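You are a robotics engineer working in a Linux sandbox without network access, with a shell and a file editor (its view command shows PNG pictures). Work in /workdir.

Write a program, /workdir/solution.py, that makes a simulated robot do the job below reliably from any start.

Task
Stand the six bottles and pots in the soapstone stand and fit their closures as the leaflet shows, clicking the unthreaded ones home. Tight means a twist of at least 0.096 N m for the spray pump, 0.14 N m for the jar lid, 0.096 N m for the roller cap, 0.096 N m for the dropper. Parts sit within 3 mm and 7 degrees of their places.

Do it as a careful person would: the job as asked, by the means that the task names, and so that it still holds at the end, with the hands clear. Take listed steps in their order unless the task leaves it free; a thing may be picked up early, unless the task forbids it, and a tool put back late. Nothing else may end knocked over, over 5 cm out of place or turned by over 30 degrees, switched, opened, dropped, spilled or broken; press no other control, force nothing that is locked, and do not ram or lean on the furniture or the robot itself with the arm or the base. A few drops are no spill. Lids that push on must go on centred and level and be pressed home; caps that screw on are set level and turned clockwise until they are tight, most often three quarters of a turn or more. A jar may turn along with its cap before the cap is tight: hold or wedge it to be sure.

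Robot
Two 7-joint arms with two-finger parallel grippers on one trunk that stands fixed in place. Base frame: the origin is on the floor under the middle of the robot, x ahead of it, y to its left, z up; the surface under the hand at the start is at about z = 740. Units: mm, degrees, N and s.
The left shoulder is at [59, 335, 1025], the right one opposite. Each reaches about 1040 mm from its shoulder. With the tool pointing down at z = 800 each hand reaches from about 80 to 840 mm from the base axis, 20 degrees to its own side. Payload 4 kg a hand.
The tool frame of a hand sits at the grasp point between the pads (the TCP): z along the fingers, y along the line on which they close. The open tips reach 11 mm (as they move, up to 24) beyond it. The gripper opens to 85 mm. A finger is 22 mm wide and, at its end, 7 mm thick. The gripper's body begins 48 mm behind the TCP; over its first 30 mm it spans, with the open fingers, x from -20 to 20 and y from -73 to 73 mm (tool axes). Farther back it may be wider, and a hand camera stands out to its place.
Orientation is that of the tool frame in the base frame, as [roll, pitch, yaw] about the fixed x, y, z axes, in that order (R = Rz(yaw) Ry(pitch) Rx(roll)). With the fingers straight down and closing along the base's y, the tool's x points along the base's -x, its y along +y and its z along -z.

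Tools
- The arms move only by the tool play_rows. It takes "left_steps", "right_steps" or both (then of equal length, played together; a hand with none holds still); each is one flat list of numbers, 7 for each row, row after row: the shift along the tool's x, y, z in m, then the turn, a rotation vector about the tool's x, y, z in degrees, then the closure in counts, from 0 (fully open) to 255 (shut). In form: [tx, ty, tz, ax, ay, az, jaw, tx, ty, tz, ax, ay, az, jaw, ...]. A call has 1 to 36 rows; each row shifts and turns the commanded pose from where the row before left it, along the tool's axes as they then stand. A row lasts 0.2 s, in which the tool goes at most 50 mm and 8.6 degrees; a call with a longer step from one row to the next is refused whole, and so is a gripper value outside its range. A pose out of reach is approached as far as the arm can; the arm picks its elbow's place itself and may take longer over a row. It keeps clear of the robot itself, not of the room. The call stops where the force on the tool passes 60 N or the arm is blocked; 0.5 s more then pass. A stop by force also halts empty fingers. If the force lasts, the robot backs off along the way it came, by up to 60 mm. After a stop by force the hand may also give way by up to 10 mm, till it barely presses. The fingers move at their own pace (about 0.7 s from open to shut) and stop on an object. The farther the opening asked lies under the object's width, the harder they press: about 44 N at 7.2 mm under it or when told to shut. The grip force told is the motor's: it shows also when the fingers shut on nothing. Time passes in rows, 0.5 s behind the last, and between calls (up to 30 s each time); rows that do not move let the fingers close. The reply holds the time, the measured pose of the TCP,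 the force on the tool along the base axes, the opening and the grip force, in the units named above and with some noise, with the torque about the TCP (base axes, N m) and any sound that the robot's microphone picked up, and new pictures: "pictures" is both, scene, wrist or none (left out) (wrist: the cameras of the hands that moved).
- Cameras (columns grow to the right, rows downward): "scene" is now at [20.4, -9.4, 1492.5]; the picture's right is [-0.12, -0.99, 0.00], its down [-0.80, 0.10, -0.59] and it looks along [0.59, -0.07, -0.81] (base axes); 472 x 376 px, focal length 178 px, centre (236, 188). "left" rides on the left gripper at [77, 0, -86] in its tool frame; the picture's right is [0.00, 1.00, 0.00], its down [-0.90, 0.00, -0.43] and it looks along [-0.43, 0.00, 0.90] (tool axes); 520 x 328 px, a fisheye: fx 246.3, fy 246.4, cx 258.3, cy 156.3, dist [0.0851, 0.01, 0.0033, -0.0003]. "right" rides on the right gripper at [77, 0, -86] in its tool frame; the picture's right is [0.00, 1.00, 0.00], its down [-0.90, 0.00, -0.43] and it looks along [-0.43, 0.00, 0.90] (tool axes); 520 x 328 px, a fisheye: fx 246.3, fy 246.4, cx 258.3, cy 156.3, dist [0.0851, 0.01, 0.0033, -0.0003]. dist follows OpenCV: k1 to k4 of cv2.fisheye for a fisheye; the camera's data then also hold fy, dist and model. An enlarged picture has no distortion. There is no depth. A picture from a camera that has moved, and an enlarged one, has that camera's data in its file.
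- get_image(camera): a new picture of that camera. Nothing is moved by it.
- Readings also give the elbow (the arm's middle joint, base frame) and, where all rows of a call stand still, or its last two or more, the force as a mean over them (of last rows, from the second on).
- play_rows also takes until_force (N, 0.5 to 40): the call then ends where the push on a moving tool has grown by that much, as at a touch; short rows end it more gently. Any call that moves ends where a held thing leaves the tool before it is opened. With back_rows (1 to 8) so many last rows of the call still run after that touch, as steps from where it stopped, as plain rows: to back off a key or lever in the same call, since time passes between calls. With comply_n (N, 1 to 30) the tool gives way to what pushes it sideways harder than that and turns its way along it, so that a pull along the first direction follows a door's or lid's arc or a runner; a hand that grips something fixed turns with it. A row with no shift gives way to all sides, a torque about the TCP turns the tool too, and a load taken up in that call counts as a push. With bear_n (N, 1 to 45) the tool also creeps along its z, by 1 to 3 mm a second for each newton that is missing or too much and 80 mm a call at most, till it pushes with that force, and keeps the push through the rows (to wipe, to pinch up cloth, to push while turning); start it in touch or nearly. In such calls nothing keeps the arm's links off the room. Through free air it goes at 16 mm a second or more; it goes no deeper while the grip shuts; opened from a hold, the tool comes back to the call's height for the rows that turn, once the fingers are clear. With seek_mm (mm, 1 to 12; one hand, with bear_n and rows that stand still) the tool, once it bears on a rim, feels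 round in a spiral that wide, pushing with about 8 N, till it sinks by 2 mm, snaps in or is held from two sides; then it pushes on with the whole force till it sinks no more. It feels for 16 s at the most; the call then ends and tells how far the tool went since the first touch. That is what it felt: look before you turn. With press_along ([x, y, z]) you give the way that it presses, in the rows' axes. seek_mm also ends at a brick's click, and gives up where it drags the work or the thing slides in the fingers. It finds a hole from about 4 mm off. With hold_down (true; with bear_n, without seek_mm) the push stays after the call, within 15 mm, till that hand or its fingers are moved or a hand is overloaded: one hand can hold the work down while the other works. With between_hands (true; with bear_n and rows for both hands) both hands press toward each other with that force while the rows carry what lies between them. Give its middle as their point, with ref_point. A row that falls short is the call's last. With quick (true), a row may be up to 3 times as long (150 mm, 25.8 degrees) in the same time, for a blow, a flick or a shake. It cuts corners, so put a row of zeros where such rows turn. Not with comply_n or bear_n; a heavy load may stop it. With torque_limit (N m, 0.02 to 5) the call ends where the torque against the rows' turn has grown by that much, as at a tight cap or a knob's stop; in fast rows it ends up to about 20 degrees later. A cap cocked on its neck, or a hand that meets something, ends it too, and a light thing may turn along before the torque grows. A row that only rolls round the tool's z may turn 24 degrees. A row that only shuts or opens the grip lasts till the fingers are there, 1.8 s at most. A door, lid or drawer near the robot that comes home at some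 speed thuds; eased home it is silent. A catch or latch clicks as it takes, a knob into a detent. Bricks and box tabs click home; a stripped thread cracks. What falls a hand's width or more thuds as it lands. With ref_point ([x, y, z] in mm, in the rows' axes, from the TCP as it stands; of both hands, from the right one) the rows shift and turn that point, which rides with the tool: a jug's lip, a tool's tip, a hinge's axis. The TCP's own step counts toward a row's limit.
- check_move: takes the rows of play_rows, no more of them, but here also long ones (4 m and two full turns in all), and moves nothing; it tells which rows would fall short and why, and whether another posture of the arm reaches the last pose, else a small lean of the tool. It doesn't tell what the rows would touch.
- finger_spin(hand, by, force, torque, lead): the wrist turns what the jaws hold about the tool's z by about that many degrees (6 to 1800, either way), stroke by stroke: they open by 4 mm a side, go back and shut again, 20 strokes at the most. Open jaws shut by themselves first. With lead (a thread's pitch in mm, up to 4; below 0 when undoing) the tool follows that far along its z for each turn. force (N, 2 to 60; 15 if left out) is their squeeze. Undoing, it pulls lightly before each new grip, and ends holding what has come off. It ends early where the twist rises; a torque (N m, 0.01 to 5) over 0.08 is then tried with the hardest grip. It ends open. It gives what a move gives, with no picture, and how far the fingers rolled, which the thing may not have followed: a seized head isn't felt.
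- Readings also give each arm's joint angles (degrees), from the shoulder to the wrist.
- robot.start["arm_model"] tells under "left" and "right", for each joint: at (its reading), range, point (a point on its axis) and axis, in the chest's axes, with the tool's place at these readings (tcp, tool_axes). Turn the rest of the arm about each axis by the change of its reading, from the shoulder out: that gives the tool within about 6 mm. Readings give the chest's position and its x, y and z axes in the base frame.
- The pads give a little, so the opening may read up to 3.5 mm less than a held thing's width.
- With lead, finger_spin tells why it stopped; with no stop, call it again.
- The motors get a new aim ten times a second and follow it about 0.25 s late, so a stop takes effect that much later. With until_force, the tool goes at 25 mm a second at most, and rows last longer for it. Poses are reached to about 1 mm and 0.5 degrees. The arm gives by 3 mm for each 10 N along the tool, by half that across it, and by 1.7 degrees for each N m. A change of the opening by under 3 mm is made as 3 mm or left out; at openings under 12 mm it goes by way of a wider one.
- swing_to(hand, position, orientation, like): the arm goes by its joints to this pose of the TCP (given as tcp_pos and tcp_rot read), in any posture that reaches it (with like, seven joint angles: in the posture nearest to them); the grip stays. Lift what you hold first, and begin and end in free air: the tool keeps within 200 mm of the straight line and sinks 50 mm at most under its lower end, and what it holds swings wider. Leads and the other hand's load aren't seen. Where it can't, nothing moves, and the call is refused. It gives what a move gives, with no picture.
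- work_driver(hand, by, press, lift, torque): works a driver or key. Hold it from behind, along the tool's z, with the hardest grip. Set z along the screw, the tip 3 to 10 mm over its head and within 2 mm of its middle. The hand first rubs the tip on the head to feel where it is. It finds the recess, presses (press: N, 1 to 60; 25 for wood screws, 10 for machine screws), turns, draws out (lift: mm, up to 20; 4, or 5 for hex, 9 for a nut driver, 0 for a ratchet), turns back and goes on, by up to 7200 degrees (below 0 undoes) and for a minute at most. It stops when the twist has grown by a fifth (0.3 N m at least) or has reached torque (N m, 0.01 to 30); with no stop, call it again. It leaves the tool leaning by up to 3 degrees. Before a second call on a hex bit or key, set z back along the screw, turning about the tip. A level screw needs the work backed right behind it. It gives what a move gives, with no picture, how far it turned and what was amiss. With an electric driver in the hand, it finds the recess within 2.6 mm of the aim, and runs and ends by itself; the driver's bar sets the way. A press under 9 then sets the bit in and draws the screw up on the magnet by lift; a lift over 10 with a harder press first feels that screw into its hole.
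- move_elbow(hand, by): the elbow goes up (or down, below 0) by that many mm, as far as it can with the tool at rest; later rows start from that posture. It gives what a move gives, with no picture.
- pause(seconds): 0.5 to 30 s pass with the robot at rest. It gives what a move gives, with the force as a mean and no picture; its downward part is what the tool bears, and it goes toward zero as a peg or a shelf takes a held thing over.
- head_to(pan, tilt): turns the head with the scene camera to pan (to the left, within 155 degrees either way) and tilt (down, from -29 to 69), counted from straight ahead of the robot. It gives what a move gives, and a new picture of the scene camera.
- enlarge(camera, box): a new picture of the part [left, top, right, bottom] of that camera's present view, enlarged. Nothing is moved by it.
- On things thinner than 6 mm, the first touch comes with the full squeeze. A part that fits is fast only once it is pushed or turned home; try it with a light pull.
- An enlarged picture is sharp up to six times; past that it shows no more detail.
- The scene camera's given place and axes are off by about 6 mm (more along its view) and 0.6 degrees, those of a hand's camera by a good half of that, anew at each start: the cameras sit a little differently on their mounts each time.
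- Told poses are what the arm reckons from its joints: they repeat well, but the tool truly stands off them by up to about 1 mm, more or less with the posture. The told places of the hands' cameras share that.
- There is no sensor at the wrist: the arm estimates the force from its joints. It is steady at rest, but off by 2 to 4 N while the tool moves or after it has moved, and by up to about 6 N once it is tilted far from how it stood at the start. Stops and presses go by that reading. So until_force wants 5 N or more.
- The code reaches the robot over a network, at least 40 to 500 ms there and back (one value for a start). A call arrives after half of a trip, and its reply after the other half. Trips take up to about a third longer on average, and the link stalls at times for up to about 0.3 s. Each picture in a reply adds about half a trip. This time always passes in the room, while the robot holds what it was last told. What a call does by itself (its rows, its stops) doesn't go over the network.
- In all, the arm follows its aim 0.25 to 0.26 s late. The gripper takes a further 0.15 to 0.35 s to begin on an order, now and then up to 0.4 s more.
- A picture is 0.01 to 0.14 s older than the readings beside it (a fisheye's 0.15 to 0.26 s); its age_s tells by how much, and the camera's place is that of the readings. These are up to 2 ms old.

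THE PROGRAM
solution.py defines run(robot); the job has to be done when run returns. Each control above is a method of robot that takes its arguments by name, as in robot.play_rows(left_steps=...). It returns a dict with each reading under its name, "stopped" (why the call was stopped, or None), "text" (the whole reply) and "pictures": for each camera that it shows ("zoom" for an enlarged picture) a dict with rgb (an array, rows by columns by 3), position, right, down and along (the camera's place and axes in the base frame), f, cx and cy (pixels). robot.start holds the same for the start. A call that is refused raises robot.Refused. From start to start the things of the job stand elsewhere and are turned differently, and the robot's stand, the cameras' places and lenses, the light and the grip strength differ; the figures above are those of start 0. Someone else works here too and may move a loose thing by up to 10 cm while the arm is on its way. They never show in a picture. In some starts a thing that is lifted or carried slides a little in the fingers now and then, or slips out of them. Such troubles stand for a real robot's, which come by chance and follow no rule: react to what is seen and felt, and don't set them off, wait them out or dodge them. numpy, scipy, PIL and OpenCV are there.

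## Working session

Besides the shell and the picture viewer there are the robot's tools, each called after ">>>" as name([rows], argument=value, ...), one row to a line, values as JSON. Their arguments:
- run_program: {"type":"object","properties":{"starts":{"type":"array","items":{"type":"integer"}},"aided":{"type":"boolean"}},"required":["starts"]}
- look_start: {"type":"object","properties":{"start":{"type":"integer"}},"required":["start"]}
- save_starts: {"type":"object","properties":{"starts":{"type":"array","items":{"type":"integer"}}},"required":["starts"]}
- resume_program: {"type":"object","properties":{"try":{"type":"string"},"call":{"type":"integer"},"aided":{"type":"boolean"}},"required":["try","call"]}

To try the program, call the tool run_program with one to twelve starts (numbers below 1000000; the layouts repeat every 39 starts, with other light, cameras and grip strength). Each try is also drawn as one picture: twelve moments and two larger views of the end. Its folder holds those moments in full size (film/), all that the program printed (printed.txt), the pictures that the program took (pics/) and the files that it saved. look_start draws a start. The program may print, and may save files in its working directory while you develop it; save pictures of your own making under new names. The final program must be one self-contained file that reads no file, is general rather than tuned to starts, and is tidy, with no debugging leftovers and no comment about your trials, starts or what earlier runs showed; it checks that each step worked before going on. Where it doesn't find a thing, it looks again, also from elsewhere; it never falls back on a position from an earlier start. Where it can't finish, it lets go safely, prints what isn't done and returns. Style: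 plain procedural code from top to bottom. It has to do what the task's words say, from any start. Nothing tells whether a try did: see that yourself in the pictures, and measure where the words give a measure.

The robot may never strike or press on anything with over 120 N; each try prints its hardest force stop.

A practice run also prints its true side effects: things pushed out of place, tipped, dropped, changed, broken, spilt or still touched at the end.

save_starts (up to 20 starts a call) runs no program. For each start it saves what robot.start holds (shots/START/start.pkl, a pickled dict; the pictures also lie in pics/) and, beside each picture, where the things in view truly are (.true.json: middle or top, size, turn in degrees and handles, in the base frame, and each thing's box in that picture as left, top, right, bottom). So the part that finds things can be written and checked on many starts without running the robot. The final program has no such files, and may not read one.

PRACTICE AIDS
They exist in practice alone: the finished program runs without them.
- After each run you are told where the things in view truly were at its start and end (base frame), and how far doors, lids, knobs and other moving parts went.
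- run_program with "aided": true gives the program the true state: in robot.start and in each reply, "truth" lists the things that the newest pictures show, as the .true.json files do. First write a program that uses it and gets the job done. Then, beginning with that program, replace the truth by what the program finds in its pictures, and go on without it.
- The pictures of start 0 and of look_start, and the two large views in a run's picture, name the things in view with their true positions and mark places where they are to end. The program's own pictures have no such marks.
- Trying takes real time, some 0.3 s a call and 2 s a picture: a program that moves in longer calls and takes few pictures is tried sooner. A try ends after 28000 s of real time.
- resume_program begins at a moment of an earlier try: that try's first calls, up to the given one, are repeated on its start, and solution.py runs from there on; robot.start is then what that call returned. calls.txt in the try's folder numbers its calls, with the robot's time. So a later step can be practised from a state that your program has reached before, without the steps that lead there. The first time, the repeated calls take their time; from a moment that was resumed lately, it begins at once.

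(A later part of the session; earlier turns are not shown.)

```bash
cd /workdir; cat src/c_motion.py; cat dbg.py x5.py
```

```text
def call(control, **arguments):
    try:
        reply = getattr(LINK["robot"], control)(**arguments)
    except LINK["robot"].Refused as refusal:
        raise Setback(f"{control} was refused: {refusal}")
    NOW.update(reply)
    if any(line.startswith("heard") and ("snap" in line or "click" in line) for line in reply["text"].splitlines()):
        LINK["clicked"] = True
    return reply


def tool(hand):
    told = frame(Rotation.from_euler("xyz", NOW[hand + "_tcp_rot"], degrees=True).as_matrix(), NOW[hand + "_tcp_pos"])
    return trued(hand, angles(hand)) @ told


def angles(hand):
    return np.array(NOW[hand + "_joint angles"], float)


def width(hand):
    return float(np.clip(NOW[hand + "_gripper_width"], 0, 85))


def force_on(hand):
    return np.array(NOW[hand + "_wrist_force"], float)


def other(hand):
    return HANDS[hand == "left"]


def note_berth(hand):
    """Note where an arm stands, with a wide berth round it for the other arm to keep away from."""
    points = forward(hand, angles(hand)[None])[0][0]
    corners = [*points[[1, 3, 5]], tool(hand)[:3, 3]]
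    rows = ROOM["berths"][hand] = []
    for start, end, radius in zip(corners[:-1], corners[1:], (85, 85, 125)):
        axes = Rotation.align_vectors([end - start], [UP])[0].as_matrix()
        rows.append(prism(frame(axes, start), radius, radius, -60, np.linalg.norm(end - start) + 45, radius))


def obstacles(hand=None, skip=()):
    """All that is in the way, with the other arm at its rest if a hand is named."""
    rows = [row for name, row in ROOM["fixtures"].items() if name not in skip] + (ROOM["berths"][other(hand)] if hand else [])
    for name, pose in POSES.items():
        if name not in skip:
            rows += part_prisms(name, pose)
    return np.array(rows)


def towel_rounds():
    return np.array([ROOM["fixtures"][name] for name in TOWEL["rounds"] if name in ROOM["fixtures"]]).reshape(-1, 16)


def part_clusters(name, pose):
    skin = PARTS[name]["skin"]
    thirds = np.array_split(skin[np.argsort(skin[:, 2], kind="stable")], 3)
    return placed(pose, [third[np.linspace(0, len(third) - 1, 152).astype(int)] for third in thirds])


def hand_clusters(opening, held=None):
    """Clusters of points on a hand and on what it holds, in the tool frame."""
    return np.concatenate([hand_points(opening), part_clusters(*held)]) if held else hand_points(opening)


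def carried(hand):
    return hand_clusters(width(hand), HELD.get(hand))


def arm_gaps(hand, joints, prisms):
    balls = arm_balls(hand, joints)
    prisms = prisms[prisms[:, 12:15].max(axis=1) > 25]
    gaps = prism_distance(balls.reshape(-1, 3), prisms).min(axis=0).reshape(len(joints), -1)
    return gaps.min(axis=1) - 50


def path_gaps(hand, joints, clusters, prisms, slack=0.0):
    """How far the hand with its load, and the arm with some slack, keep from the prisms in each posture."""
    gaps = nearest(tool_poses(hand, joints), clusters, prisms).min(axis=1)
    return np.minimum(gaps, arm_gaps(hand, joints, prisms) - 8 + slack)


def best_postures(hand, poses, near, prisms):
    """For each tool pose the handiest joint angles and a cost, which is infinite out of reach."""
    poses = np.asarray(poses)
    best, cost = np.zeros((len(poses), 7)), np.full(len(poses), np.inf)
    for swivel in (0, 22, -22, 45, -45, 70, -70):
        todo = np.nonzero(cost > abs(swivel) / 30)[0]
        for joints, room in zip(*postures(hand, poses[todo], swivel)) if len(todo) else ():
            gap = np.full(len(todo), -1.0)
            if (room > 6).any():
                gap[room > 6] = arm_gaps(hand, joints[room > 6], prisms)
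            price = (abs(swivel) / 30 + np.abs(joints - near).max(axis=1) / 120 + np.maximum(0, 20 - room) / 7
                     + np.maximum(0, 45 - gap) / 12 + np.maximum(0, 20 - np.abs(joints[:, 5])) / 12
                     + np.maximum(0, 32 - joints[:, 3]) / 6)
            better = (gap > 20) & (joints[:, 3] > 18) & (price < cost[todo])
            best[todo[better]], cost[todo[better]] = joints[better], price[better]
    return best, cost


def between(start, end, step=10.0, angle=4.0):
    """Poses along the straight way from start to end, both included."""
    twist, shift = turn_between(start, end), end[:3, 3] - start[:3, 3]
    count = int(max(1, np.ceil(np.linalg.norm(shift) / step), np.ceil(np.linalg.norm(twist) / angle)))
    return np.array([frame(start[:3, :3] @ turn(twist * share), start[:3, 3] + shift * share)
                     for share in np.linspace(0, 1, count + 1)])


def follow(hand, joints, start, end):
    """The joint angles that rows from start to end will pass through, or None where the arm can't follow."""
    path = [np.asarray(joints, float)]
    least = min(2, joint_room(hand, path[0]) - 1.5)
    poses = between(start, end, 12, 5)
    fastest = 4.5 + np.linalg.norm(turn_between(poses[0], poses[1]))
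    for pose in poses[1:]:
        joints, miss = solve_joints(hand, pose[None], path[-1][None], 6)
        if miss[0] > 1 or joint_room(hand, joints[0]) < least or joints[0, 3] < min(12, path[0][3] - 1) \
                or abs(joints[0, 4] - path[-1][4]) > fastest:
            return None
        path.append(joints[0])


def play(hand, rows, **options):
    """Play rows of shift (mm) and turn (degrees); returns the last reply."""
    counts = int(round(np.clip(255 * (1 - JAWS[hand] / 85), 0, 255)))
    for at in range(0, len(rows), 36):
        steps = [float(x) for row in rows[at:at + 36] for x in (*np.divide(row[:3], 1000), *row[3:], counts)]
        reply = call("play_rows", **{hand + "_steps": steps}, **options)
        if reply["stopped"]:
            break
    return reply


def rows_between(start, end, step, angle):
    poses = between(start, end, step, angle)
    return [[*(inverse(a) @ b)[:3, 3], *turn_between(a, b)] for a, b in zip(poses[:-1], poses[1:])]


def check_arrival(hand, goal, reply):
    if reply["stopped"] or np.linalg.norm(tool(hand)[:3, 3] - goal[:3, 3]) > 4 or \
            np.linalg.norm(turn_between(tool(hand), goal)) > 3:
        raise Setback(f"the {hand} hand did not get there: {reply['stopped']}")


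def glide(hand, goal, step=40.0, angle=8.0):
    """Go straight to a pose; an arm that starts under strain needs a second go."""
    reply = play(hand, rows_between(tool(hand), goal, step, angle))
    if not reply["stopped"] and np.linalg.norm(tool(hand)[:3, 3] - goal[:3, 3]) > 2:
        reply = play(hand, rows_between(tool(hand), goal, min(step, 10), angle))
    check_arrival(hand, goal, reply)


def feel(hand, goal, force, step=4.0):
    """Go straight toward a goal until something is touched; returns how far short of it the hand is left, at ease."""
    way = unit((goal - tool(hand))[:3, 3])
    stopped = play(hand, rows_between(tool(hand), goal, step, 2), until_force=force)["stopped"]
    short = float(way @ (goal - tool(hand))[:3, 3])
    if not stopped and short > 1.5:
        play(hand, [[*-way @ tool(hand)[:3, :3] * short / 2, 0, 0, 0]] * 2)
    return short


def set_jaws(hand, opening):
    JAWS[hand] = opening
    return play(hand, [np.zeros(6)])


def swing(hand, joints, goal):
    """Go by the joints, in pieces so short that the robot takes them and the arm keeps to the way that was checked."""
    start, done = angles(hand), 0.0
    longest = [36] * 6 + [75] if hand in HELD else [70] * 6 + [360]
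    piece = 1 / (int((np.abs(joints - start) / longest).max()) + 1)
    while done < 0.999:
        like = start + (done + piece) * (joints - start)
        pose = goal if done + piece > 0.999 else tool_poses(hand, like[None])[0]
        told = inverse(trued(hand, like)) @ pose
        try:
            reply = call("swing_to", hand=hand, position=told[:3, 3].tolist(), like=like.tolist(),
                         orientation=Rotation.from_matrix(told[:3, :3]).as_euler("xyz", True).tolist())
        except Setback:
            note("REFUSED", angles(hand), like, list(HELD))
            if piece * np.abs(joints - start).max() < 6:
                raise
            piece /= 2
            continue
        check_arrival(hand, pose, reply)
        done += piece


def joint_line(hand, start, end):
    coarse = tool_poses(hand, np.linspace(start, end, 9))[:, :3, 3]
    length = np.linalg.norm(np.diff(coarse, axis=0), axis=1).sum() + 2.5 * np.abs(end - start).max()
    return np.linspace(start, end, int(length / 12) + 2)


def route(hand, start, goal, clusters, prisms):
    """Legs (pose, joint angles or None for a straight line) from one (pose, joint angles) to another, or None.

    A part in the hand may slide, so it gets more room where there is more."""
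    def gap(path):
        return -1.0 if path is None else path_gaps(hand, path, clusters, prisms, slack).min()

    def climb(pose, joints, height, margin):
        for slant in ([0, 0, 1], [0, 0.6, 1], [0, -0.6, 1], [-0.6, 0, 1], [-0.5, 0.5, 1], [-0.5, -0.5, 1]):
            top = shifted(pose, np.multiply(slant, max(0, height - pose[2, 3])))
            path = follow(hand, joints, pose, top)
            if path is not None and gap(path) >= min(margin, 12):
                return top, path[-1]
        return None

    slack, ample = max(0, 23 - arm_gaps(hand, start[1][None], prisms)[0]), 28 if hand in HELD else 12
    margins = [gap(joints[None]) - 1.5 for _, joints in (start, goal)]
    straight = follow(hand, start[1], start[0], goal[0]) if np.abs(goal[1] - start[1]).max() < 60 else None
    direct = straight is not None and np.abs(straight[-1] - goal[1]).max() < 14
    if direct and gap(straight) > max(min(*margins, ample), 5):
        return [(goal[0], None)]
    legs = [(goal[0], None)] if direct and gap(straight) > 12 else None
    for rise in (0, 50, 110, 180, 260):
        tops = [climb(*end, min(start[0][2, 3], goal[0][2, 3]) + rise, margin) for end, margin in zip((start, goal), margins)]
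        if not all(tops):
            break
        room = gap(joint_line(hand, tops[0][1], tops[1][1]))
        if room > (ample if legs else 12):
            legs = [(tops[0][0], None), tops[1], (goal[0], None)]
        if room > ample:
            break
    return legs


def free_way(hand, start, goal, clusters, prisms):
    """A route that leads clear of everything, by way of a stop high up if need be; or None."""
    legs = route(hand, start, goal, clusters, prisms)
    side = 1 if hand == "left" else -1
    for pose in [frame(hand_down(yaw), [420, side * y, 1080]) for y in (130, 260) for yaw in (0, 90, -90)]:
        if legs is None:
            stop = pose, postures(hand, pose[None], 0)[0][0, 0]
            last = route(hand, stop, goal, clusters, prisms)
            first = last and route(hand, start, stop, clusters, prisms)
            legs = first and first + last
    return legs


def travel(hand, goal, posture=None):
    """Bring the hand to a pose in free air without touching anything."""
    prisms = obstacles(hand)
    if posture is None:
        posture, cost = (row[0] for row in best_postures(hand, [goal], angles(hand), prisms))
        if not np.isfinite(cost):
            raise Setback(f"the {hand} hand can't reach {goal[:3, 3].round()}")
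    legs = free_way(hand, (tool(hand), angles(hand)), (goal, posture), carried(hand), prisms)
    if legs is None:
        raise Setback(f"the {hand} hand has no free way to {goal[:3, 3].round()}")
    for pose, joints in legs:
        if joints is not None:
            swing(hand, joints, pose)
        elif hand in HELD and pose[2, 3] < min(tool(hand)[2, 3] - 5, ROOM["top"] + 200):
            if feel(hand, pose, 16, 5) > 12:
                raise Setback(f"the {HELD[hand][0]} met something on its way")
        elif np.linalg.norm(pose[:3, 3] - tool(hand)[:3, 3]) > 2 or np.linalg.norm(turn_between(pose, tool(hand))) > 1:
            glide(hand, pose)


def rest(hand):
    """Take an arm out of the way, to its own side."""
    goal = frame(hand_down(0, -10), REST[hand])
    if np.linalg.norm(tool(hand)[:3, 3] - goal[:3, 3]) > 20:
        travel(hand, goal)
        note_berth(hand)


def engage(hand):
    """Make room for a hand to work."""
    rest(other(hand))


import pickle as _pickle, time as _time, copy as _copy
np.set_printoptions(precision=2, suppress=True, linewidth=170)
DBG = {"n": 0, "views": [], "tag": "", "t0": _time.time()}
_call, _make_view = call, make_view
def call(control, **arguments):
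    reply = _call(control, **arguments)
    DBG["n"] += 1
    h = arguments.get("hand") or ("left" if "left_steps" in arguments else "right" if "right_steps" in arguments else None)
    if h:
        extra = " / ".join(l for l in reply["text"].splitlines() if l.split(":")[0].strip() not in LINK["robot"].start and "joints allow" not in l and "mean force" not in l)
        opts = {k: v for k, v in arguments.items() if k in ("bear_n", "until_force", "by")}
        open("trace.txt", "a").write(f"{DBG['n']} {NOW['time_s']:.1f} {control[:4]} {h[0]} {opts or ''} {tool(h)[:3,3].round(1)} F{force_on(h)} w{width(h):.1f}/{JAWS[h]:.0f} g{NOW[h+'_finger_force']} J{angles(h).round()} {("LIKE" + str(np.round(arguments["like"]))) if "like" in arguments and np.abs(angles(h) - arguments["like"]).max() > 6 else ""} {extra[:260]}\n")
    if "truth" in reply: DBG.setdefault("truth", {}).update({t["name"]: t for t in reply["truth"]} if isinstance(reply["truth"], list) else {})
    for l in reply["text"].splitlines():
        if l.startswith("heard"): note("  ", l)
    return reply
def make_view(picture, hand=None):
    view = _make_view(picture, hand)
    view["n"] = DBG["n"]
    DBG["views"].append(dict({k: v for k, v in view.items() if k != "rgb"}, tag=DBG["tag"], poses=dict(POSES), done=list(DONE), time=NOW["time_s"],
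                             joints=angles(hand) if hand else None))
    return view
def dump():
    _pickle.dump({"views": DBG["views"], "ROOM": ROOM, "POSES": POSES, "CAMERAS": CAMERAS, "ARMS": ARMS, "NOW": {k: v for k, v in NOW.items() if k != "pictures"}, "extra": DBG.get("extra")}, open("log.pkl", "wb"))
_Setback_init = Setback.__init__
def _init(self, *a):
    _Setback_init(self, *a)
    open("setbacks.txt", "a").write(f"{DBG['n']} {NOW.get('time_s')} {a}\n")
Setback.__init__ = _init

def _fmt(x):
    if isinstance(x, (float, np.floating)): return f"{x:.2f}"
    if isinstance(x, np.ndarray) and x.shape == (4, 4): return f"<{x[:3,3].round(1)} t{angle_between(x[:3,2],UP):.1f}>"
    if isinstance(x, (list, tuple)): return "(" + " ".join(_fmt(y) for y in x) + ")"
    return str(x)
def note(*a):
    open("notes.txt", "a").write(f"{DBG['n']} {NOW['time_s']:.0f}s v{len(DBG['views'])} " + " ".join(_fmt(x) for x in a) + "\n")
def extra_text():
    keys = [k for k in NOW if k not in ("text", "pictures")]
    return " / ".join(l for l in NOW["text"].splitlines() if l.split(":")[0].strip() not in keys or l.split(":")[0].strip() not in DBG.setdefault("keys", set(LINK["robot"].start)))[:300]
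def describe(p):
    g = p['grip']
    return f"{p['hand'][0]} c{p['cost']:.1f} w{p['size']:.0f} pl{p['play']} pick{lean_of(p['start']@g):.0f} put{lean_of(p['goal']@g):.0f} tipz{(g[:3,3]+g[:3,2]*tip_reach(p['size']))[2]:.0f}"
def checkpoint(label):
    DBG.setdefault("checks", []).append((DBG["n"], label, _copy.deepcopy(dict(ROOM=ROOM, POSES=POSES, CAMERAS=CAMERAS, ARMS=ARMS, HELD=HELD, LAST=LAST, TAKEN=TAKEN, GRIPPED=GRIPPED, JAWS=JAWS, DONE=DONE))))
    _pickle.dump(DBG["checks"], open("checks.pkl", "wb"))
    note("CHECKPOINT", label)
def restore(robot, blob):
    import base64
    state = _pickle.loads(base64.b64decode(blob))
    LINK["robot"] = robot
    NOW.update(robot.start)
    for shape in PARTS.values(): prepare_shape(shape)
    for k, v in state.items():
        globals()[k].update(v) if k != "DONE" else DONE.extend(v)
_install, _run, _begin, _look_over = install, run, begin, look_over
def install(name):
    import traceback
    DBG["tag"] = name
    checkpoint(f"begin {name}")
    try:
        _install(name)
    except Setback as e:
        note("SETBACK", name, e)
        raise
    except Exception:
        note("ERROR", traceback.format_exc()[-700:])
        raise Setback("error")
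    finally:
        dump()
def look_over(pan):
    DBG["tag"] = "survey"
    if "BLOB" not in globals():
        _look_over(pan)
def begin(robot):
    restore(robot, BLOB) if "BLOB" in globals() else _begin(robot)
def print(*a):
    note("PRINT", *a)
def run(robot):
    import builtins, resource
    try:
        _run(robot)
        builtins.print("not done:", [n for n in GRIPS if n not in DONE], round(_time.process_time()), resource.getrusage(0).ru_maxrss // 1024)
    finally:
        dump()
_look_seated, _due5 = look_seated, is_due
def look_seated(name):
    try: _look_seated(name)
    finally:
        t = DBG.get("truth", {}).get(name.replace("kohl stick", "kohl stopper"))
        if t: note("  TRUE", name, t["centre"], t["foot_top_z"], t["tilt"], "seat", t["centre"][2] - PARTS[name]["height"] / 2 - 750)
def is_due(name):
    DBG.setdefault("tries", {})
    ok = _due5(name) and DBG["tries"].get(name, 0) < globals().get("CAP", 3)
    if ok: DBG["tries"][name] = DBG["tries"].get(name, 0) + 1
    return ok
```

```bash
cd /workdir; cat src/f_edges.py src/d_camera.py; cat t103.py; cat lib.py; cat fake.py
```

```text
def square_edges(middle, half_x, half_y, count, sign):
    spread = np.linspace(-0.85, 0.85, count)[:, None]
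    sides = np.array([[1, 0, 0], [0, 1, 0], [-1, 0, 0], [0, -1, 0]])
    points = [(side + spread * np.cross(UP, side)) * [half_x, half_y, 0] + [*middle, 0] for side in sides]
    return np.concatenate(points), np.repeat(sides * sign, count, axis=0)


def flat_outline(name):
    """The top edges of the stand with its empty pockets or of a board, or the leaflet's lower edges."""
    if name == "leaflet":
        side = np.linspace(4, 60, 20)[:, None] * (turn([0, LEAFLET["lean"], 0]) @ UP)
        foot = np.linspace(-0.95, 0.95, 80)[:, None] * [0, LEAFLET["half"], 0]
        points = np.r_[foot, side + [0, LEAFLET["half"], 0], side - [0, LEAFLET["half"], 0]]
        outward = np.repeat([[-1, 0, 0], [0, 1, 0], [0, -1, 0]], [80, 20, 20], axis=0)
        return {"points": points, "outward": outward, "tangents": np.repeat(unit([foot[0], side[0]]), [80, 40], axis=0),
                "weights": np.full(len(points), 3.0), "outer": np.ones(len(points), bool)}
    if name == "board":
        squares = [square_edges((0, 0), *np.subtract(BOARD["half"], BOARD["rim"]), 30, 1)]
    else:
        squares = [square_edges((0, 0), *STAND["half"], 20, 1)]
        squares += [square_edges(place, *[PARTS[part]["radius"] + 0.5] * 2, 8, -1)
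                    for part, place in POCKETS.items() if part not in DONE]
    points, outward = (np.concatenate(column) for column in zip(*squares))
    return {"points": points, "outward": outward, "tangents": np.cross(UP, outward),
            "weights": np.full(len(points), 3.0), "outer": np.ones(len(points), bool)}


def outline(name, eye):
    """The edges of a thing that show from a place in its own frame."""
    if name not in PARTS:
        return flat_outline(name)
    shape = PARTS[name]
    points, normals, folds = shape["points"], shape["normals"], shape["folds"]
    sight = unit(eye - points)
    below, above = (normals[:-1] * sight).sum(axis=2), (normals[1:] * sight).sum(axis=2)
    rim = ((below > 0) != (above > 0)) & (folds > 0)
    flat = np.maximum(np.abs(normals[:-1, :, 2]), np.abs(normals[1:, :, 2])) > 0.99
    crease = (below > 0) & (above > 0) & (np.abs(folds) > np.where(flat, 30, 60))
    around = np.broadcast_to(np.cross(UP, shape["outward"]), points.shape)
    keep = rim | crease
    groups = [(points[keep], (normals[:-1] + normals[1:])[keep], around[keep],
               (shape["lengths"] * np.where(rim, 1, 0.4))[keep], rim[keep])]
    band, column = np.nonzero((above[:-1] > 0) != (np.roll(above[:-1], -1, axis=1) > 0))
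    beside = (column + 1) % points.shape[1]
    share = (above[band, column] / (above[band, column] - above[band, beside]))[:, None]
    low, high, out = (rows[at, column] + share * (rows[at, beside] - rows[at, column])
                      for rows, at in ((points, band), (points, band + 1), (normals, band + 1)))
    length = np.linalg.norm(high - low, axis=1)
    counts = np.ceil(length / 2).astype(int)
    line = np.repeat(np.arange(len(band)), counts)
    along = (np.arange(len(line)) - (np.cumsum(counts) - counts)[line] + 0.5) / counts[line]
    groups.append((low[line] + along[:, None] * (high - low)[line], out[line], unit(high - low)[line],
                   length[line] / counts[line], np.ones(len(line), bool)))
    level, radius = shape.get("mouth", (0, 0))
    if radius and (eye[2] - level) * (1 if level else -1) > 0.25 * np.linalg.norm(eye):
        circle = np.exp(1j * np.linspace(0, 2 * np.pi, 32, endpoint=False))
        out = np.c_[circle.real, circle.imag, np.zeros(32)]
        groups.append((out * radius + UP * level, -out, np.cross(UP, out), np.full(32, radius / 8), np.zeros(32, bool)))
    points, outward, tangents, weights, outer = (np.concatenate(column) for column in zip(*groups))
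    sight = eye - points
    across = np.cross(tangents, unit(sight))
    weights = weights * np.linalg.norm(across, axis=1)
    across = unit(across) * np.sign((across * outward).sum(axis=1) + 1e-9)[:, None]
    backed = outer & blocked(points + 0.6 * across, -sight, shape["core"])
    keep = ~blocked(points, sight, shape["core"])
    return {"points": points[keep], "outward": across[keep], "tangents": tangents[keep],
            "weights": (weights * np.where(backed, 0.4, 1))[keep], "outer": (outer & ~backed)[keep]}


def screens(view, name):
    """What may hide a thing in a view: the fingers and the other things."""
    rows = [row for thing, pose in POSES.items() if thing not in (name, "stand") for row in part_prisms(thing, pose)]
    if view["hand"]:
        rows += [prism(view["tool"] @ box[0], box[1] + 1, box[2] + 1, box[3] - 1, box[4] + 1)
                 for box in gripper_boxes(view["opening"])[:12]]
        if view.get("held") and view["held"][0] != name:
            rows += part_prisms(view["held"][0], view["tool"] @ view["held"][1])
    return np.array(rows).reshape(-1, 16)


def edge_search(view, pixels, normals, reach, polarity):
    """How far along each normal the most likely edge lies, and how strong it is."""
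    steps = np.arange(-np.ceil(reach) - 1.5, np.ceil(reach) + 1.6, 0.5)
    sideways = np.array([-2, 0, 2])[:, None, None, None] * (normals[:, None, ::-1] * [1, -1])
    profile = sample(colours(view), pixels[:, None] + steps[:, None] * normals[:, None] + sideways).mean(axis=0) / 16
    slope = profile[:, :-4] - profile[:, 4:]
    strength = np.linalg.norm(slope, axis=2) if polarity is None else np.maximum(slope @ polarity, 0)
    before, middle, after = strength[:, :-2], strength[:, 1:-1], strength[:, 2:]
    places = steps[3:-3]
    merit = ((middle >= before) & (middle > after)) * middle / (middle + 25) * np.exp(-(places / reach) ** 2)
    at = np.arange(len(pixels)), merit.argmax(axis=1)
    bend = np.minimum(before[at] - 2 * middle[at] + after[at], -1e-6)
    return places[at[1]] + np.clip(0.25 * (before[at] - after[at]) / bend, -0.5, 0.5), middle[at] * (merit[at] > 0)


def match_edges(name, pose, view, reach):
    """Pair the visible edges of a thing with edges in a view, searching reach mm to either side."""
    eye = view["pose"][:3, 3]
    edges = outline(name, placed(inverse(pose), eye))
    points = placed(pose, edges["points"])
    pixels = project(view, points)
    scale = view["f"] / max(np.linalg.norm(points.mean(axis=0) - eye), 1)
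    keep = inside(view, pixels, 3)
    if name in PARTS:
        keep &= prism_distance(points, np.array(part_prisms("stand", POSES["stand"])))[0] > -1
    keep[keep] = ~blocked(points[keep], eye - points[keep], screens(view, name))
    seen = edges["weights"][keep].sum() / edges["weights"].sum()
    edges = {key: column[keep] for key, column in edges.items()}
    points, pixels = points[keep], pixels[keep]
    normals = unit(project(view, points + edges["tangents"] @ pose[:3, :3].T) - pixels)[:, ::-1] * [1, -1]
    outward = project(view, points + edges["outward"] @ pose[:3, :3].T) - pixels
    normals *= np.sign((normals * outward).sum(axis=1) + 1e-9)[:, None]
    polarity = {"stand": np.array([1, 0, -0.7]), "board": np.array([0, 0, -1.5]),
                "leaflet": np.array([0.3, -0.7, -1])}.get(name)
    offsets, strength = edge_search(view, pixels, normals, max(reach * scale, 2), polarity)
    return dict(edges, world=points, pixels=pixels, normals=normals, offsets=offsets, strength=strength,
                scale=scale, seen=seen)


def fit(name, pose, views, reaches, loose, axes=np.eye(3)):
    """Refine a pose on the edges in some views; loose is how far (mm, degrees) it may be off along and about axes."""
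    prior = pose
    middle = PARTS[name]["middle"] if name in PARTS else np.zeros(3)
    stiffness = np.kron(np.eye(2), axes) / np.square(loose) @ np.kron(np.eye(2), axes).T
    for reach in reaches:
        centre = placed(pose, middle)
        rows, errors, weights, noise = [np.zeros((0, 6))], [[]], [[]], [[]]
        for view in views:
            match = match_edges(name, pose, view, reach)
            local = placed(inverse(view["pose"]), match["world"])
            lean = (match["normals"] * local[:, :2]).sum(axis=1) / local[:, 2]
            push = np.c_[match["normals"], -lean] @ view["pose"][:3, :3].T
            rows.append(np.c_[push, np.radians(np.cross(match["world"] - centre, push))])
            errors.append(match["offsets"] * local[:, 2] / view["f"])
            blur = np.hypot(0.2, 0.5 / match["scale"])
            weights.append(match["weights"] * np.clip((match["strength"] - 3) / 12, 0, 1) / blur ** 2 / 12)
            noise.append(np.full(len(local), blur))
        rows, errors, weights, noise = (np.concatenate(column) for column in (rows, errors, weights, noise))
        strayed = np.r_[centre - placed(prior, middle), pose[:3, :3] @ turn_between(prior, pose)]
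        step = np.zeros(6)
        for share in (0.6, 0.4, 0.25, 0.15):
            trust = weights / (1 + ((errors - rows @ step) / np.maximum(noise, share * reach)) ** 2) ** 2
            step = np.linalg.solve(rows.T * trust @ rows + stiffness, rows.T * trust @ errors - stiffness @ strayed)
        rotation = turn(step[3:]) @ pose[:3, :3]
        pose = frame(rotation, centre + step[:3] - rotation @ middle)
    return pose


def support(name, pose, views):
    """The share of a thing's visible edges that the views bear out, and how much of it they show."""
    found = total = seen = 0.0
    for view in views:
        match = match_edges(name, pose, view, 1.2)
        near = np.exp(-(match["offsets"] / np.hypot(0.9, 0.6 * match["scale"])) ** 2)
        found += (match["weights"] * near * np.clip((match["strength"] - 4) / 8, 0, 1)).sum()
        total += match["weights"].sum()
        seen += match["seen"]
    return found / max(total, 1), seen


def camera_pose(picture):
    left, _, right = np.linalg.svd(np.stack([picture["right"], picture["down"], picture["along"]], axis=1))
    return frame(left @ right, picture["position"])


def learn_cameras(start):
    for hand in HANDS:
        picture = start["pictures"][hand]
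        CAMERAS[hand] = {"mount": inverse(tool(hand)) @ camera_pose(picture), "fix": np.eye(4),
                         "f": np.array([picture["f"], picture["fy"]]), "dist": np.array(picture["dist"], float),
                         "centre": np.array([picture["cx"], picture["cy"]]), "size": picture["rgb"].shape[1::-1]}


def true_pose(view):
    """Where a hand's camera stood for a view."""
    return trued(view["hand"], view["joints"]) @ view["told"] @ CAMERAS[view["hand"]]["fix"]


def make_view(picture, hand=None):
    view = {"rgb": picture["rgb"], "f": picture["f"], "centre": np.array([picture["cx"], picture["cy"]]),
            "told": camera_pose(picture), "pose": camera_pose(picture), "hand": hand}
    if hand:
        view.update(joints=angles(hand), tool=tool(hand), opening=width(hand), held=HELD.get(hand))
        view["pose"] = true_pose(view)
    return view


def project(view, points):
    local = (points - view["pose"][:3, 3]) @ view["pose"][:3, :3]
    return view["centre"] + view["f"] * local[..., :2] / np.maximum(local[..., 2:], 1)


def inside(view, pixels, border=2):
    return ((pixels > border) & (pixels < np.array(view["rgb"].shape[1::-1]) - border)).all(axis=-1)


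def sample(image, pixels, border=cv2.BORDER_REPLICATE):
    """The image's values at an array of pixel places."""
    flat = (pixels.reshape(-1, 2) - 0.5).astype(np.float32)
    grid = np.concatenate([flat, np.zeros((1024 - len(flat) % 1024, 2), np.float32)]).reshape(-1, 1024, 2)
    values = cv2.remap(image, grid, None, cv2.INTER_LINEAR, borderMode=border)
    return values.reshape((-1,) + image.shape[2:])[:len(flat)].reshape(pixels.shape[:-1] + image.shape[2:])


def snap(hand, box):
    return make_view(call("enlarge", camera=hand, box=[int(round(x)) for x in box])["pictures"]["zoom"], hand)


def lens_pixels(hand, points):
    """Where the hand's camera shows points that are given in the tool frame."""
    camera = CAMERAS[hand]
    local = placed(inverse(camera["mount"] @ camera["fix"]), points)
    angle = np.arctan2(np.linalg.norm(local[..., :2], axis=-1), local[..., 2])
    bent = angle * np.polyval([*camera["dist"][::-1], 1], angle ** 2)
    return camera["centre"] + camera["f"] * unit(local[..., :2]) * bent[..., None]


def photograph(hand, points):
    """An enlarged picture of the hand's camera that just takes in some points."""
    camera = CAMERAS[hand]
    pixels = lens_pixels(hand, placed(inverse(tool(hand)), points))
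    half = np.clip(np.ptp(pixels, axis=0).max() / 2, 36, 150)
    middle = np.clip((pixels.min(axis=0) + pixels.max(axis=0)) / 2, half + 1, np.array(camera["size"]) - half - 1)
    return snap(hand, [*(middle - half), *(middle + half)])


def settle():
    call("pause", seconds=0.5)


def ball(centre, radius):
    return centre + radius * np.r_[np.eye(3), -np.eye(3)]


def viewpoint(hand, target, distance, yaw, lean):
    """The tool pose at which the camera faces a target from some distance."""
    camera = frame(hand_down(yaw, lean), [0, 0, 0]) @ CAMERAS[hand]["mount"]
    return frame(hand_down(yaw, lean), target - distance * camera[:3, 2] - camera[:3, 3])


def colours(view):
    """Brightness and two colour differences, a little smoothed, in sixteenths."""
    if "colours" not in view:
        mix = np.array([[0.3, 0.4, 0.3], [0.9, -0.9, 0], [0.45, 0.45, -0.9]], np.float32)
        view["colours"] = cv2.GaussianBlur(view["rgb"].astype(np.float32) @ (16 * mix.T), (0, 0), 0.8).astype(np.int16)
        RECENT.append(view)
        if len(RECENT) > 10:
            del RECENT.pop(0)["colours"]
    return view["colours"]


def tint(rgb):
    """Log ratios red to green and blue to green."""
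    logs = np.log(np.asarray(rgb, np.float32) + 6)
    return logs[..., [0, 2]] - logs[..., 1:2]
exec(open('t63.py').read())
n='rose water bottle';ims=[]
_state=state
def state(d,label,k=0):
    L=_state(d,label,k)
    for h in HANDS: ARMS[h].setdefault('zeros',np.zeros(7))
    return L
def case(d,k):
    at(d,'begin rose water bottle');L=state(d,'begin rose water bottle');at(d,'begin rose water bottle')
    V=[pix(v) for v in L['views'][k-4:k]];POSES.update(V[0]['poses'])
    POSES[n]=grounded(n,max([refined(n,POSES[n],V),search_at(n,placed(POSES[n],PARTS[n]['middle']),V,count=8)],key=lambda p:p[0])[1])
    return V
if sys.argv[0]=='t103.py':
  for d,k in [(('027_start79',195),('027_start116',100))[int(sys.argv[1])]]:
    V=case(d,k);p=POSES[n];print(p.round(2))
    roll=roll_of(n,p);grips,sizes,gc=grip_table(n,roll);picks=p@grips
    loose=[x for x in POSES if x in GRIPS and x not in DONE]
    for lab,skip in (('all',[n]),('no loose',loose),('no sleeves',loose+list(SLEEVES)),('no foot',loose+["leaflet's foot"])):
        c=room_costs(picks,sizes,skip,65,7);r=reach_costs('left',picks,c)[0]
        print(lab,[(int(lean_of(picks[i])),round((grips[i,:3,3]+grips[i,:3,2]*tip_reach(36))[2]),round(float(r[i]),1)) for i in np.nonzero(np.isfinite(c))[0]][:14])
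    t=time.time();N=nudges(n);print(time.time()-t)
    for o in N: print(o['push'].round(),'lean',round(lean_of(o['start'])),'cost %.1f worth %.1f'%(o['cost'],o['worth']),o['rest'][:3,3].round(),o['rest'][:3,2].round(2),(o['start'][:3,3]+o['start'][:3,2]*tip_reach(0)).round())
    Image.fromarray(np.hstack([plot(p[:3,3],130,400)]+[crop(v,n,p,400) for v in V[:2]])).save(f'/tmp/a{sys.argv[1]}.png')
import glob,pickle,time,sys,json
for _f in sorted(glob.glob('/workdir/src/[a-x]_*.py')): exec(compile(open(_f).read(),_f,'exec'))
from dev import load,truth,tile,ortho
from PIL import Image
np.set_printoptions(precision=2,suppress=True,linewidth=170)
for _s in PARTS.values(): prepare_shape(_s)
def start_of(s):
    st=pickle.load(open(f'/workdir/shots/{s%39}/start.pkl','rb'));NOW.update(st);learn_arms(st);learn_cameras(st)
    ROOM.clear();ROOM.update(top=740.,fixtures={},boards={});POSES.clear();HELD.clear()
    return st
def load_run(d,images=True):
    d='/workdir/runs/'+d
    L=pickle.load(open(d+'/log.pkl','rb'))
    for k,g in (('ROOM',ROOM),('POSES',POSES),('CAMERAS',CAMERAS),('ARMS',ARMS),('NOW',NOW)): g.clear();g.update(L[k])
    F=sorted([f for f in glob.glob(d+'/pics/*.png') if '/000_' not in f],key=lambda f:int(f.split('/')[-1].split('_')[0]))
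    if len(F)!=len(L['views']): print('COUNT',len(F),len(L['views']))
    for v,f in zip(L['views'],F):
        v['file']=f
        if images: v['rgb']=np.array(Image.open(v['file']).convert('RGB'))
    return L
def pix(v):
    if 'rgb' not in v: v['rgb']=np.array(Image.open(v['file']).convert('RGB'))
    return v
def draw(v,name,pose,col=(255,0,0),im=None,k=1,reach=1.2,show_found=False):
    im=cv2.resize(v['rgb'],None,fx=k,fy=k,interpolation=cv2.INTER_CUBIC) if im is None else im
    m=match_edges(name,pose,v,reach)
    for p,n,o,s in zip(m['pixels'],m['normals'],m['offsets'],m['strength']):
        if show_found and s>6: cv2.circle(im,tuple(((p+o*n)*k-.5).round().astype(int).tolist()),0,(0,255,0),-1)
        cv2.circle(im,tuple((p*k-.5).round().astype(int).tolist()),0 if k<2 else 1,col,-1)
    return im
def survey_of(d):
    L=load_run(d);V=[v for v in L['views'] if v['tag']=='survey']
    for h in HANDS:
        W=[v for v in L['views'] if v['hand']==h and v['tag'] in('cal','survey')]
        for v in W: v['pose']=v['told']@CAMERAS[h]['fix']
        calibrate(h,W)
    for k,b in ROOM['boards'].items():
        b=fit('board',b,V,(20,12,6,3,1.5),(30,30,2,.2,.2,3));ROOM['boards'][k]=b;ROOM['fixtures'][k]=prism(b,*BOARD['half'],-10,0)
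    return L,V
def crop(v,name,pose,size=150,col=(255,0,0),r=None,**kw):
    c=placed(pose,UP*PARTS[name]['height']/2);r=r or np.hypot(PARTS[name]['height']/2,PARTS[name]['radius']*1.3)*1.15+2
    p=project(v,c);h=r*v['f']/np.linalg.norm(c-v['pose'][:3,3]);k=size/(2*h)
    M=np.array([[k,0,-(p[0]-h)*k+.5*k-.5],[0,k,-(p[1]-h)*k+.5*k-.5]]);im=cv2.warpAffine(v['rgb'],M,(size,size),flags=cv2.INTER_CUBIC)
    im=(255*(im/255.)**.8).astype('u1')
    if col is not None:
      m=match_edges(name,pose,v,1.2)
      for q in m['pixels']:
        x,y=((q-p+h)*k-.5).round().astype(int)
        if 0<=x<size and 0<=y<size: im[y,x]=col
    return im
def err(name,pose,T):
    if name not in T: return None
    t=T[name];c=placed(pose,UP*PARTS[name]['height']/2)
    return np.r_[c-t['centre'],angle_between(pose[:3,2],UP)-t['tilt']]

def note(*a): pass
def state(d,label,k=0):
    L=load_run(d,False);C=[c for c in pickle.load(open(f'/workdir/runs/{d}/checks.pkl','rb')) if c[1]==label or c[0]==label][k]
    for key,v in C[2].items():
        g=globals()[key];g.clear();g.extend(v) if key=='DONE' else g.update(v)
    return L
def plot(c,r=110,size=330):
    im=np.full((size,size,3),255,'u1');k=size/2/r
    P=lambda p:(np.array([c[1]-p[...,1],c[0]-p[...,0]]).T*k+size/2).round().astype(np.int32)
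    for n,rows in [(n,[row]) for n,row in ROOM['fixtures'].items() if n in(0,1,'leaflet')]+[(n,part_prisms(n,p)) for n,p in POSES.items()]:
        for row in rows:
            ring=ring_points([(0,row[12],row[15])])[0][0]*[1,row[13]/row[12],0]
            pts=np.r_[ring+UP*row[14],ring-UP*row[14]]@row[:9].reshape(3,3).T+row[9:12]
            cv2.polylines(im,[cv2.convexHull(P(pts))],True,(200,0,0) if n in GRIPS else (0,0,200) if n in SLEEVES else (0,150,0),1)
    return im
def found(s):
    D=pickle.load(open(f'/workdir/found/{s}.pkl','rb'))
    for k in('POSES','ROOM','ARMS','CAMERAS','NOW'): g=globals()[k];g.clear();g.update(D[k])
    DONE.clear();HELD.clear();SNAGS.clear();return D
def survey_views(s):
    import os
    d=[x for x in sorted(glob.glob(f'/workdir/runs/01[0567]_start{s}')) if os.path.exists(x+'/log.pkl')][-1].split('/')[-1]
    V=load_run(d)['views'];found(s);W=[]
    for h in HANDS:
        A=[v for v in V[:66] if v['hand']==h and v['tag'] in('cal','survey')][7:]
        for v in A: v['pose']=v['told']@CAMERAS[h]['fix']
        W+=A
    return W
class Lazy(dict):
    def __missing__(s,k):
        if k=='rgb': s['rgb']=np.array(Image.open(s['file']).convert('RGB'));return s['rgb']
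        raise KeyError(k)
def lazy_run(d):
    L=load_run(d,False);L['views']=[Lazy(v) for v in L['views']];return L
def shows(v,p,b=30):
    q=project(v,np.asarray(p,float));return bool(((q>b)&(q<2*v['centre']-b)).all())
import warnings;warnings.filterwarnings("ignore");exec(open("lib.py").read())
OUT=[];T={'swings':0}
def note(*a):
    if a[0] in('plan',): OUT.append(' | '.join(str(x) for x in a[2:] if x))
def checkpoint(*a): pass
def extra_text(): return ''
def describe(p):
    g=p['grip'];return f"{p['hand'][0]} c{p['cost']:.0f} w{p['size']:.0f} pl{p['play']} {lean_of(p['start']@g):.0f}>{lean_of(p['goal']@g):.0f} z{(g[:3,3]+g[:3,2]*tip_reach(p['size']))[2]:.0f}"
def force_on(h): return np.zeros(3)
def put(hand,pose,j):
    NOW[hand+'_tcp_pos']=pose[:3,3].copy();NOW[hand+'_tcp_rot']=Rotation.from_matrix(pose[:3,:3]).as_euler('xyz',True);NOW[hand+'_joint angles']=np.array(j)
def play(hand,rows,**o):
    p=tool(hand);j=angles(hand)
    for r in rows:
        q=p@frame(turn(r[3:]),r[:3])
        if np.abs(r).max()>1e-6:
            path=follow(hand,j,p,q)
            if path is None: raise Setback(f'FAKE: {hand} cannot follow at {q[:3,3].round()} {j.round()}')
            j=path[-1]
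        p=q
    put(hand,p,j)
    if hand not in HELD or JAWS[hand]>width(hand): NOW[hand+'_gripper_width']=JAWS[hand]
    NOW['stopped']=None
    if 'bear_n' in o: LINK['clicked']=True
    return NOW
def swing(hand,j,goal): put(hand,goal,j);T["swings"]+=1;return True
def settle(): pass
def check_table(p): pass
def turned_to_label(n,p,v): return p
def photograph(*a): return {}
def fit(name,pose,*a): return pose
def merit(*a): return .8
def support(*a): return 1,1
def is_empty(h): return False
def check_hold(h,also=None): return {}
def squeeze(h,size): JAWS[h]=size-3.5;NOW[h+'_gripper_width']=size
def inspect(name):
    c,r=bounds(name,POSES[name]);close_views(nearer_hand(c),c,r+12,4,[name]);return .8
def put_down(hand,goal):
    glide(hand,goal@inverse(HELD[hand][1]));let_go(hand)
def lower(hand,name):
    glide(hand,aim(hand,entry(name)+5));glide(hand,aim(hand,5 if SEATS.get(name,(0,0,0))[2] else 0))
def call(control,**a):
    assert control=='finger_spin';POSES[CUR]=frame(POSES[CUR][:3,:3],home(CUR)[:3,3]);return {'fingers rolled':120,'stopped':'x','strokes':1}
def setup(s):
    found(s);ROOM['berths']={};JAWS.update(left=85,right=85)
    for n in GRIPS:
        if n in POSES:
            G=np.array([ROOM['fixtures'][k] for k in('table',0,1)]);POSES[n]=shifted(POSES[n],UP*max(0,-prism_distance(placed(POSES[n],PARTS[n]['skin']),G).min()))
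    for h in HANDS:
        g=frame(hand_down(0,-10),REST[h]);put(h,g,postures(h,g[None],0)[0][0,0]);NOW[h+'_gripper_width']=85;note_berth(h)
def job(s,verbose=False):
    global CUR
    setup(s);t=time.time();res=[];T['swings']=0
    for name in [*POCKETS,*SEATS]:
        CUR=name;OUT.clear();bad=False
        for k in range(3 if name in POSES else 0):
            try: install(name);break
            except Setback as e:
                OUT.append(f'!! {e}');bad=True
                pickle.dump(dict(POSES=POSES,NOW=NOW,HELD=HELD,DONE=DONE,ROOM=ROOM),open(f'/tmp/fail_{s}_{name[:8]}_{k}.pkl','wb'))
                try: recover()
                except Setback as e: OUT.append(f'!!! {e}');HELD.clear()
        if name not in DONE: bad=True;POSES[name]=home(name);DONE.append(name)
        if bad or verbose or len(OUT)>2: res.append(f'   {name[:13]}: '+' ; '.join(OUT)[:330])
    print(f'== {s} {time.time()-t:.0f}s swings {T["swings"]}');[print(r) for r in res];sys.stdout.flush()
if __name__=='__main__' and sys.argv[0]=='fake.py':
    for s in sys.argv[1:]: job(int(s))
def fail(s,name,k=0):
    setup(s);D=pickle.load(open(f'/tmp/fail_{s}_{name[:8]}_{k}.pkl','rb'))
    for key,v in D.items():
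        g=globals()[key];g.clear();g.extend(v) if key=='DONE' else g.update(v)
def why(name):
    grips,sizes,gc=grip_table(name,roll_of(name,POSES[name]));starts=POSES[name][None] if PARTS[name]['square'] else spun(POSES[name],24)
    picks=(starts[:,None]@grips).reshape(-1,4,4);sz=np.tile(sizes,len(starts))
    for pl in (13,7):
        r=room_costs(picks,sz,[name],65,pl);print(name,POSES[name][:3,3].round(),'axis',POSES[name][:3,2],'low',placed(POSES[name],PARTS[name]['skin'])[:,2].min().round(1),'pl',pl,'room',np.isfinite(r).sum(),[np.isfinite(reach_costs(h,picks,r)[0]).sum() for h in HANDS],np.unique(lean_of(picks[np.isfinite(r)]).round(-1)))
def whyroute(hand,goal,posture):
    prisms=obstacles(hand);j=angles(hand);start=tool(hand);ends=path_gaps(hand,np.array([j,posture]),prisms);print('ends',ends,j.round(),posture.round())
    for rise in (0,50,110,180,260):
        level=min(start[2,3],goal[2,3])+rise
        tops=[shifted(p,UP*max(0,level-p[2,3])) for p in (start,goal)]
        lifts=[follow(hand,*leg) for leg in zip((j,posture),(start,goal),tops)]
        print(' ',rise,[None if l is None else path_gaps(hand,l,prisms).min().round(1) for l in lifts],None if any(l is None for l in lifts) else path_gaps(hand,joint_line(hand,lifts[0][-1],lifts[1][-1]),prisms).min().round(1))
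```

```bash
cd /workdir; cat t63.py; cat src/a_kin.py | sed -n 1,60p; (python3 t103.py 0 > /tmp/o0.txt 2>&1 &) ; python3 t103.py 1; sleep 5; cat /tmp/o0.txt; python3 -c "
from PIL import Image;import numpy as np
Image.fromarray(np.vstack([np.array(Image.open(f'/tmp/a{k}.png')) for k in (0,1)])).save('/tmp/a.png')"
```

```text
exec(open('fake.py').read())
def at(d,label,k=0):
    state(d,label,k);SNAGS.clear();JAWS.update(left=85,right=85)
    for h in HANDS:
        g=frame(hand_down(0,-10),REST[h]);put(h,g,postures(h,g[None],0)[0][0,0]);NOW[h+'_gripper_width']=85;note_berth(h)
def ease(name,pose,goals,most_lean=95,rise=48):
    POSES[name]=pose
    grips, sizes, grip_cost = grip_table(name,roll_of(name,POSES[name]));starts=spun(pose,24)
    picks=(starts[:,None]@grips).reshape(-1,4,4);puts=(goals[:,None]@grips).reshape(-1,4,4)
    a=room_costs(picks,np.tile(sizes,24),[name],65,13);b=room_costs(puts,np.tile(sizes,len(goals)),[name],most_lean,8)
    tilt=np.degrees(np.arctan2(-grips[:,0,2],-grips[:,2,2])).round()
    f=lambda c:sorted(set(tilt[np.isfinite(c).reshape(-1,len(grips)).any(0)].astype(int).tolist()))
    print('room pick',f(a),'put',f(b))
    for h in HANDS: print(h,'pick',f(reach_costs(h,picks,a)[0]),'put',f(reach_costs(h,puts,b,rise)[0]))
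if sys.argv[0]=='t63.py':
    at('021_start4','begin kohl stick',1);n='kohl stick'
    ease(n,POSES[n],spun(home(n),24))
    at('021_start4','begin kohl stick',0)
    ease(n,POSES[n],spun(home(n),24))
    t=time.time();p=plan_detour(n);print(time.time()-t,describe(p),p['rest'][:3,2:].T)
    ease(n,p['rest'],spun(home(n),24));print(describe(plan_fitting(n)))
import itertools

import cv2
import numpy as np
from scipy import ndimage, optimize
from scipy.spatial.transform import Rotation

HANDS = ("left", "right")
UP = np.array([0.0, 0.0, 1.0])
TABLE = 740.0
SHELF = 1530.0   # the arms stay under the height of the wall shelf
BACK = 45.0    # how far from a grip the hand comes and goes along its fingers
REST = {"left": [250, 325, 1120], "right": [280, -540, 1080]}
LINK = {}      # the robot, and whether it has lately heard a click
NOW = {}       # its newest readings
ARMS = {}      # joint axes of each arm
CAMERAS = {}   # lens, mount and measured correction of each hand's camera
ROOM = {}      # table, walls, boards and what else stays where it is
POSES = {}     # where each loose thing was last seen
LAST = {}      # near where each lost thing was last known
SNAGS = []     # tool poses at which a grip went wrong
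HELD = {}      # hand: (part, its pose in the tool frame)
GRIPPED = {}   # hand: that pose when the jaws closed on the part, or after it last slid
TAKEN = {}     # hand: where that part was picked up
DONE = []      # parts that are in their places
PUSHED = []    # parts that have had a second push, once for each
RECENT = []    # the views whose colours are kept at hand
JAWS = {}      # hand: opening asked for


class Setback(Exception):
    """A step did not go as planned."""


def unit(v):
    v = np.asarray(v, float)
    return v / np.maximum(np.linalg.norm(v, axis=-1, keepdims=True), 1e-12)


def turn(vector):
    """Rotation matrix of a rotation vector in degrees."""
    return Rotation.from_rotvec(np.asarray(vector, float), degrees=True).as_matrix()


def frame(rotation, position):
    pose = np.eye(4)
    pose[:3, :3] = rotation
    pose[:3, 3] = position
    return pose


def shifted(pose, shift):
    return frame(pose[:3, :3], pose[:3, 3] + shift)


def placed(pose, points):
    return np.asarray(points, float) @ pose[:3, :3].T + pose[:3, 3]


def inverse(pose):
[[  0.     0.31   0.95 836.56]
 [ -0.     0.95  -0.31 174.46]
 [ -1.     0.     0.   758.  ]
 [  0.     0.     0.     1.  ]]
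all []
no loose []
no sleeves []
no foot []
27.12133240699768
[19.  6.  0.] lean 18 cost 4.6 worth -6.4 [846. 184. 758.] [ 0.84 -0.54  0.  ] [821. 180. 756.]
[20.  0.  0.] lean 18 cost 4.0 worth -9.9 [852. 173. 758.] [ 0.96 -0.28  0.  ] [816. 163. 756.]
[19. -6.  0.] lean 18 cost 4.0 worth -10.3 [854. 171. 758.] [ 0.94 -0.33  0.  ] [822. 179. 756.]
[20.  0.  0.] lean 18 cost 4.6 worth -10.1 [850. 181. 758.] [ 0.83 -0.56  0.  ] [823. 188. 755.]
[16. 12.  0.] lean 18 cost 5.0 worth -9.7 [842. 181. 758.] [ 0.89 -0.45  0.  ] [818. 169. 756.]
[ 43. -14.   0.] lean 18 cost 6.0 worth -10.2 [875. 171. 758.] [ 0.72 -0.7   0.  ] [827. 193. 756.]
[36. 26.  0.] lean 18 cost 6.5 worth -9.9 [857. 182. 758.] [ 0.8 -0.6  0. ] [816. 168. 755.]
[43. 14.  0.] lean 18 cost 6.1 worth -10.4 [842. 174. 758.] [ 0.92 -0.39  0.  ] [821. 180. 757.]
[26. 36.  0.] lean 18 cost 6.8 worth -10.0 [847. 176. 758.] [ 0.92 -0.38  0.  ] [816. 150. 757.]
[[  0.     0.31   0.95 777.81]
 [ -0.     0.95  -0.31 140.24]
 [ -1.     0.     0.   758.  ]
 [  0.     0.     0.     1.  ]]
all []
no loose []
no sleeves []
no foot []
26.19198226928711
[19.  6.  0.] lean 18 cost 4.6 worth -7.9 [788. 150. 758.] [ 0.86 -0.51  0.  ] [762. 146. 756.]
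[20.  0.  0.] lean 18 cost 4.5 worth -8.1 [792. 146. 758.] [ 0.86 -0.52  0.  ] [765. 154. 755.]
[19. -6.  0.] lean 18 cost 4.5 worth -8.2 [794. 140. 758.] [ 0.95 -0.31  0.  ] [764. 145. 756.]
[26. 36.  0.] lean 18 cost 6.3 worth -8.1 [787. 142. 758.] [ 0.93 -0.37  0.  ] [757. 115. 756.]
```

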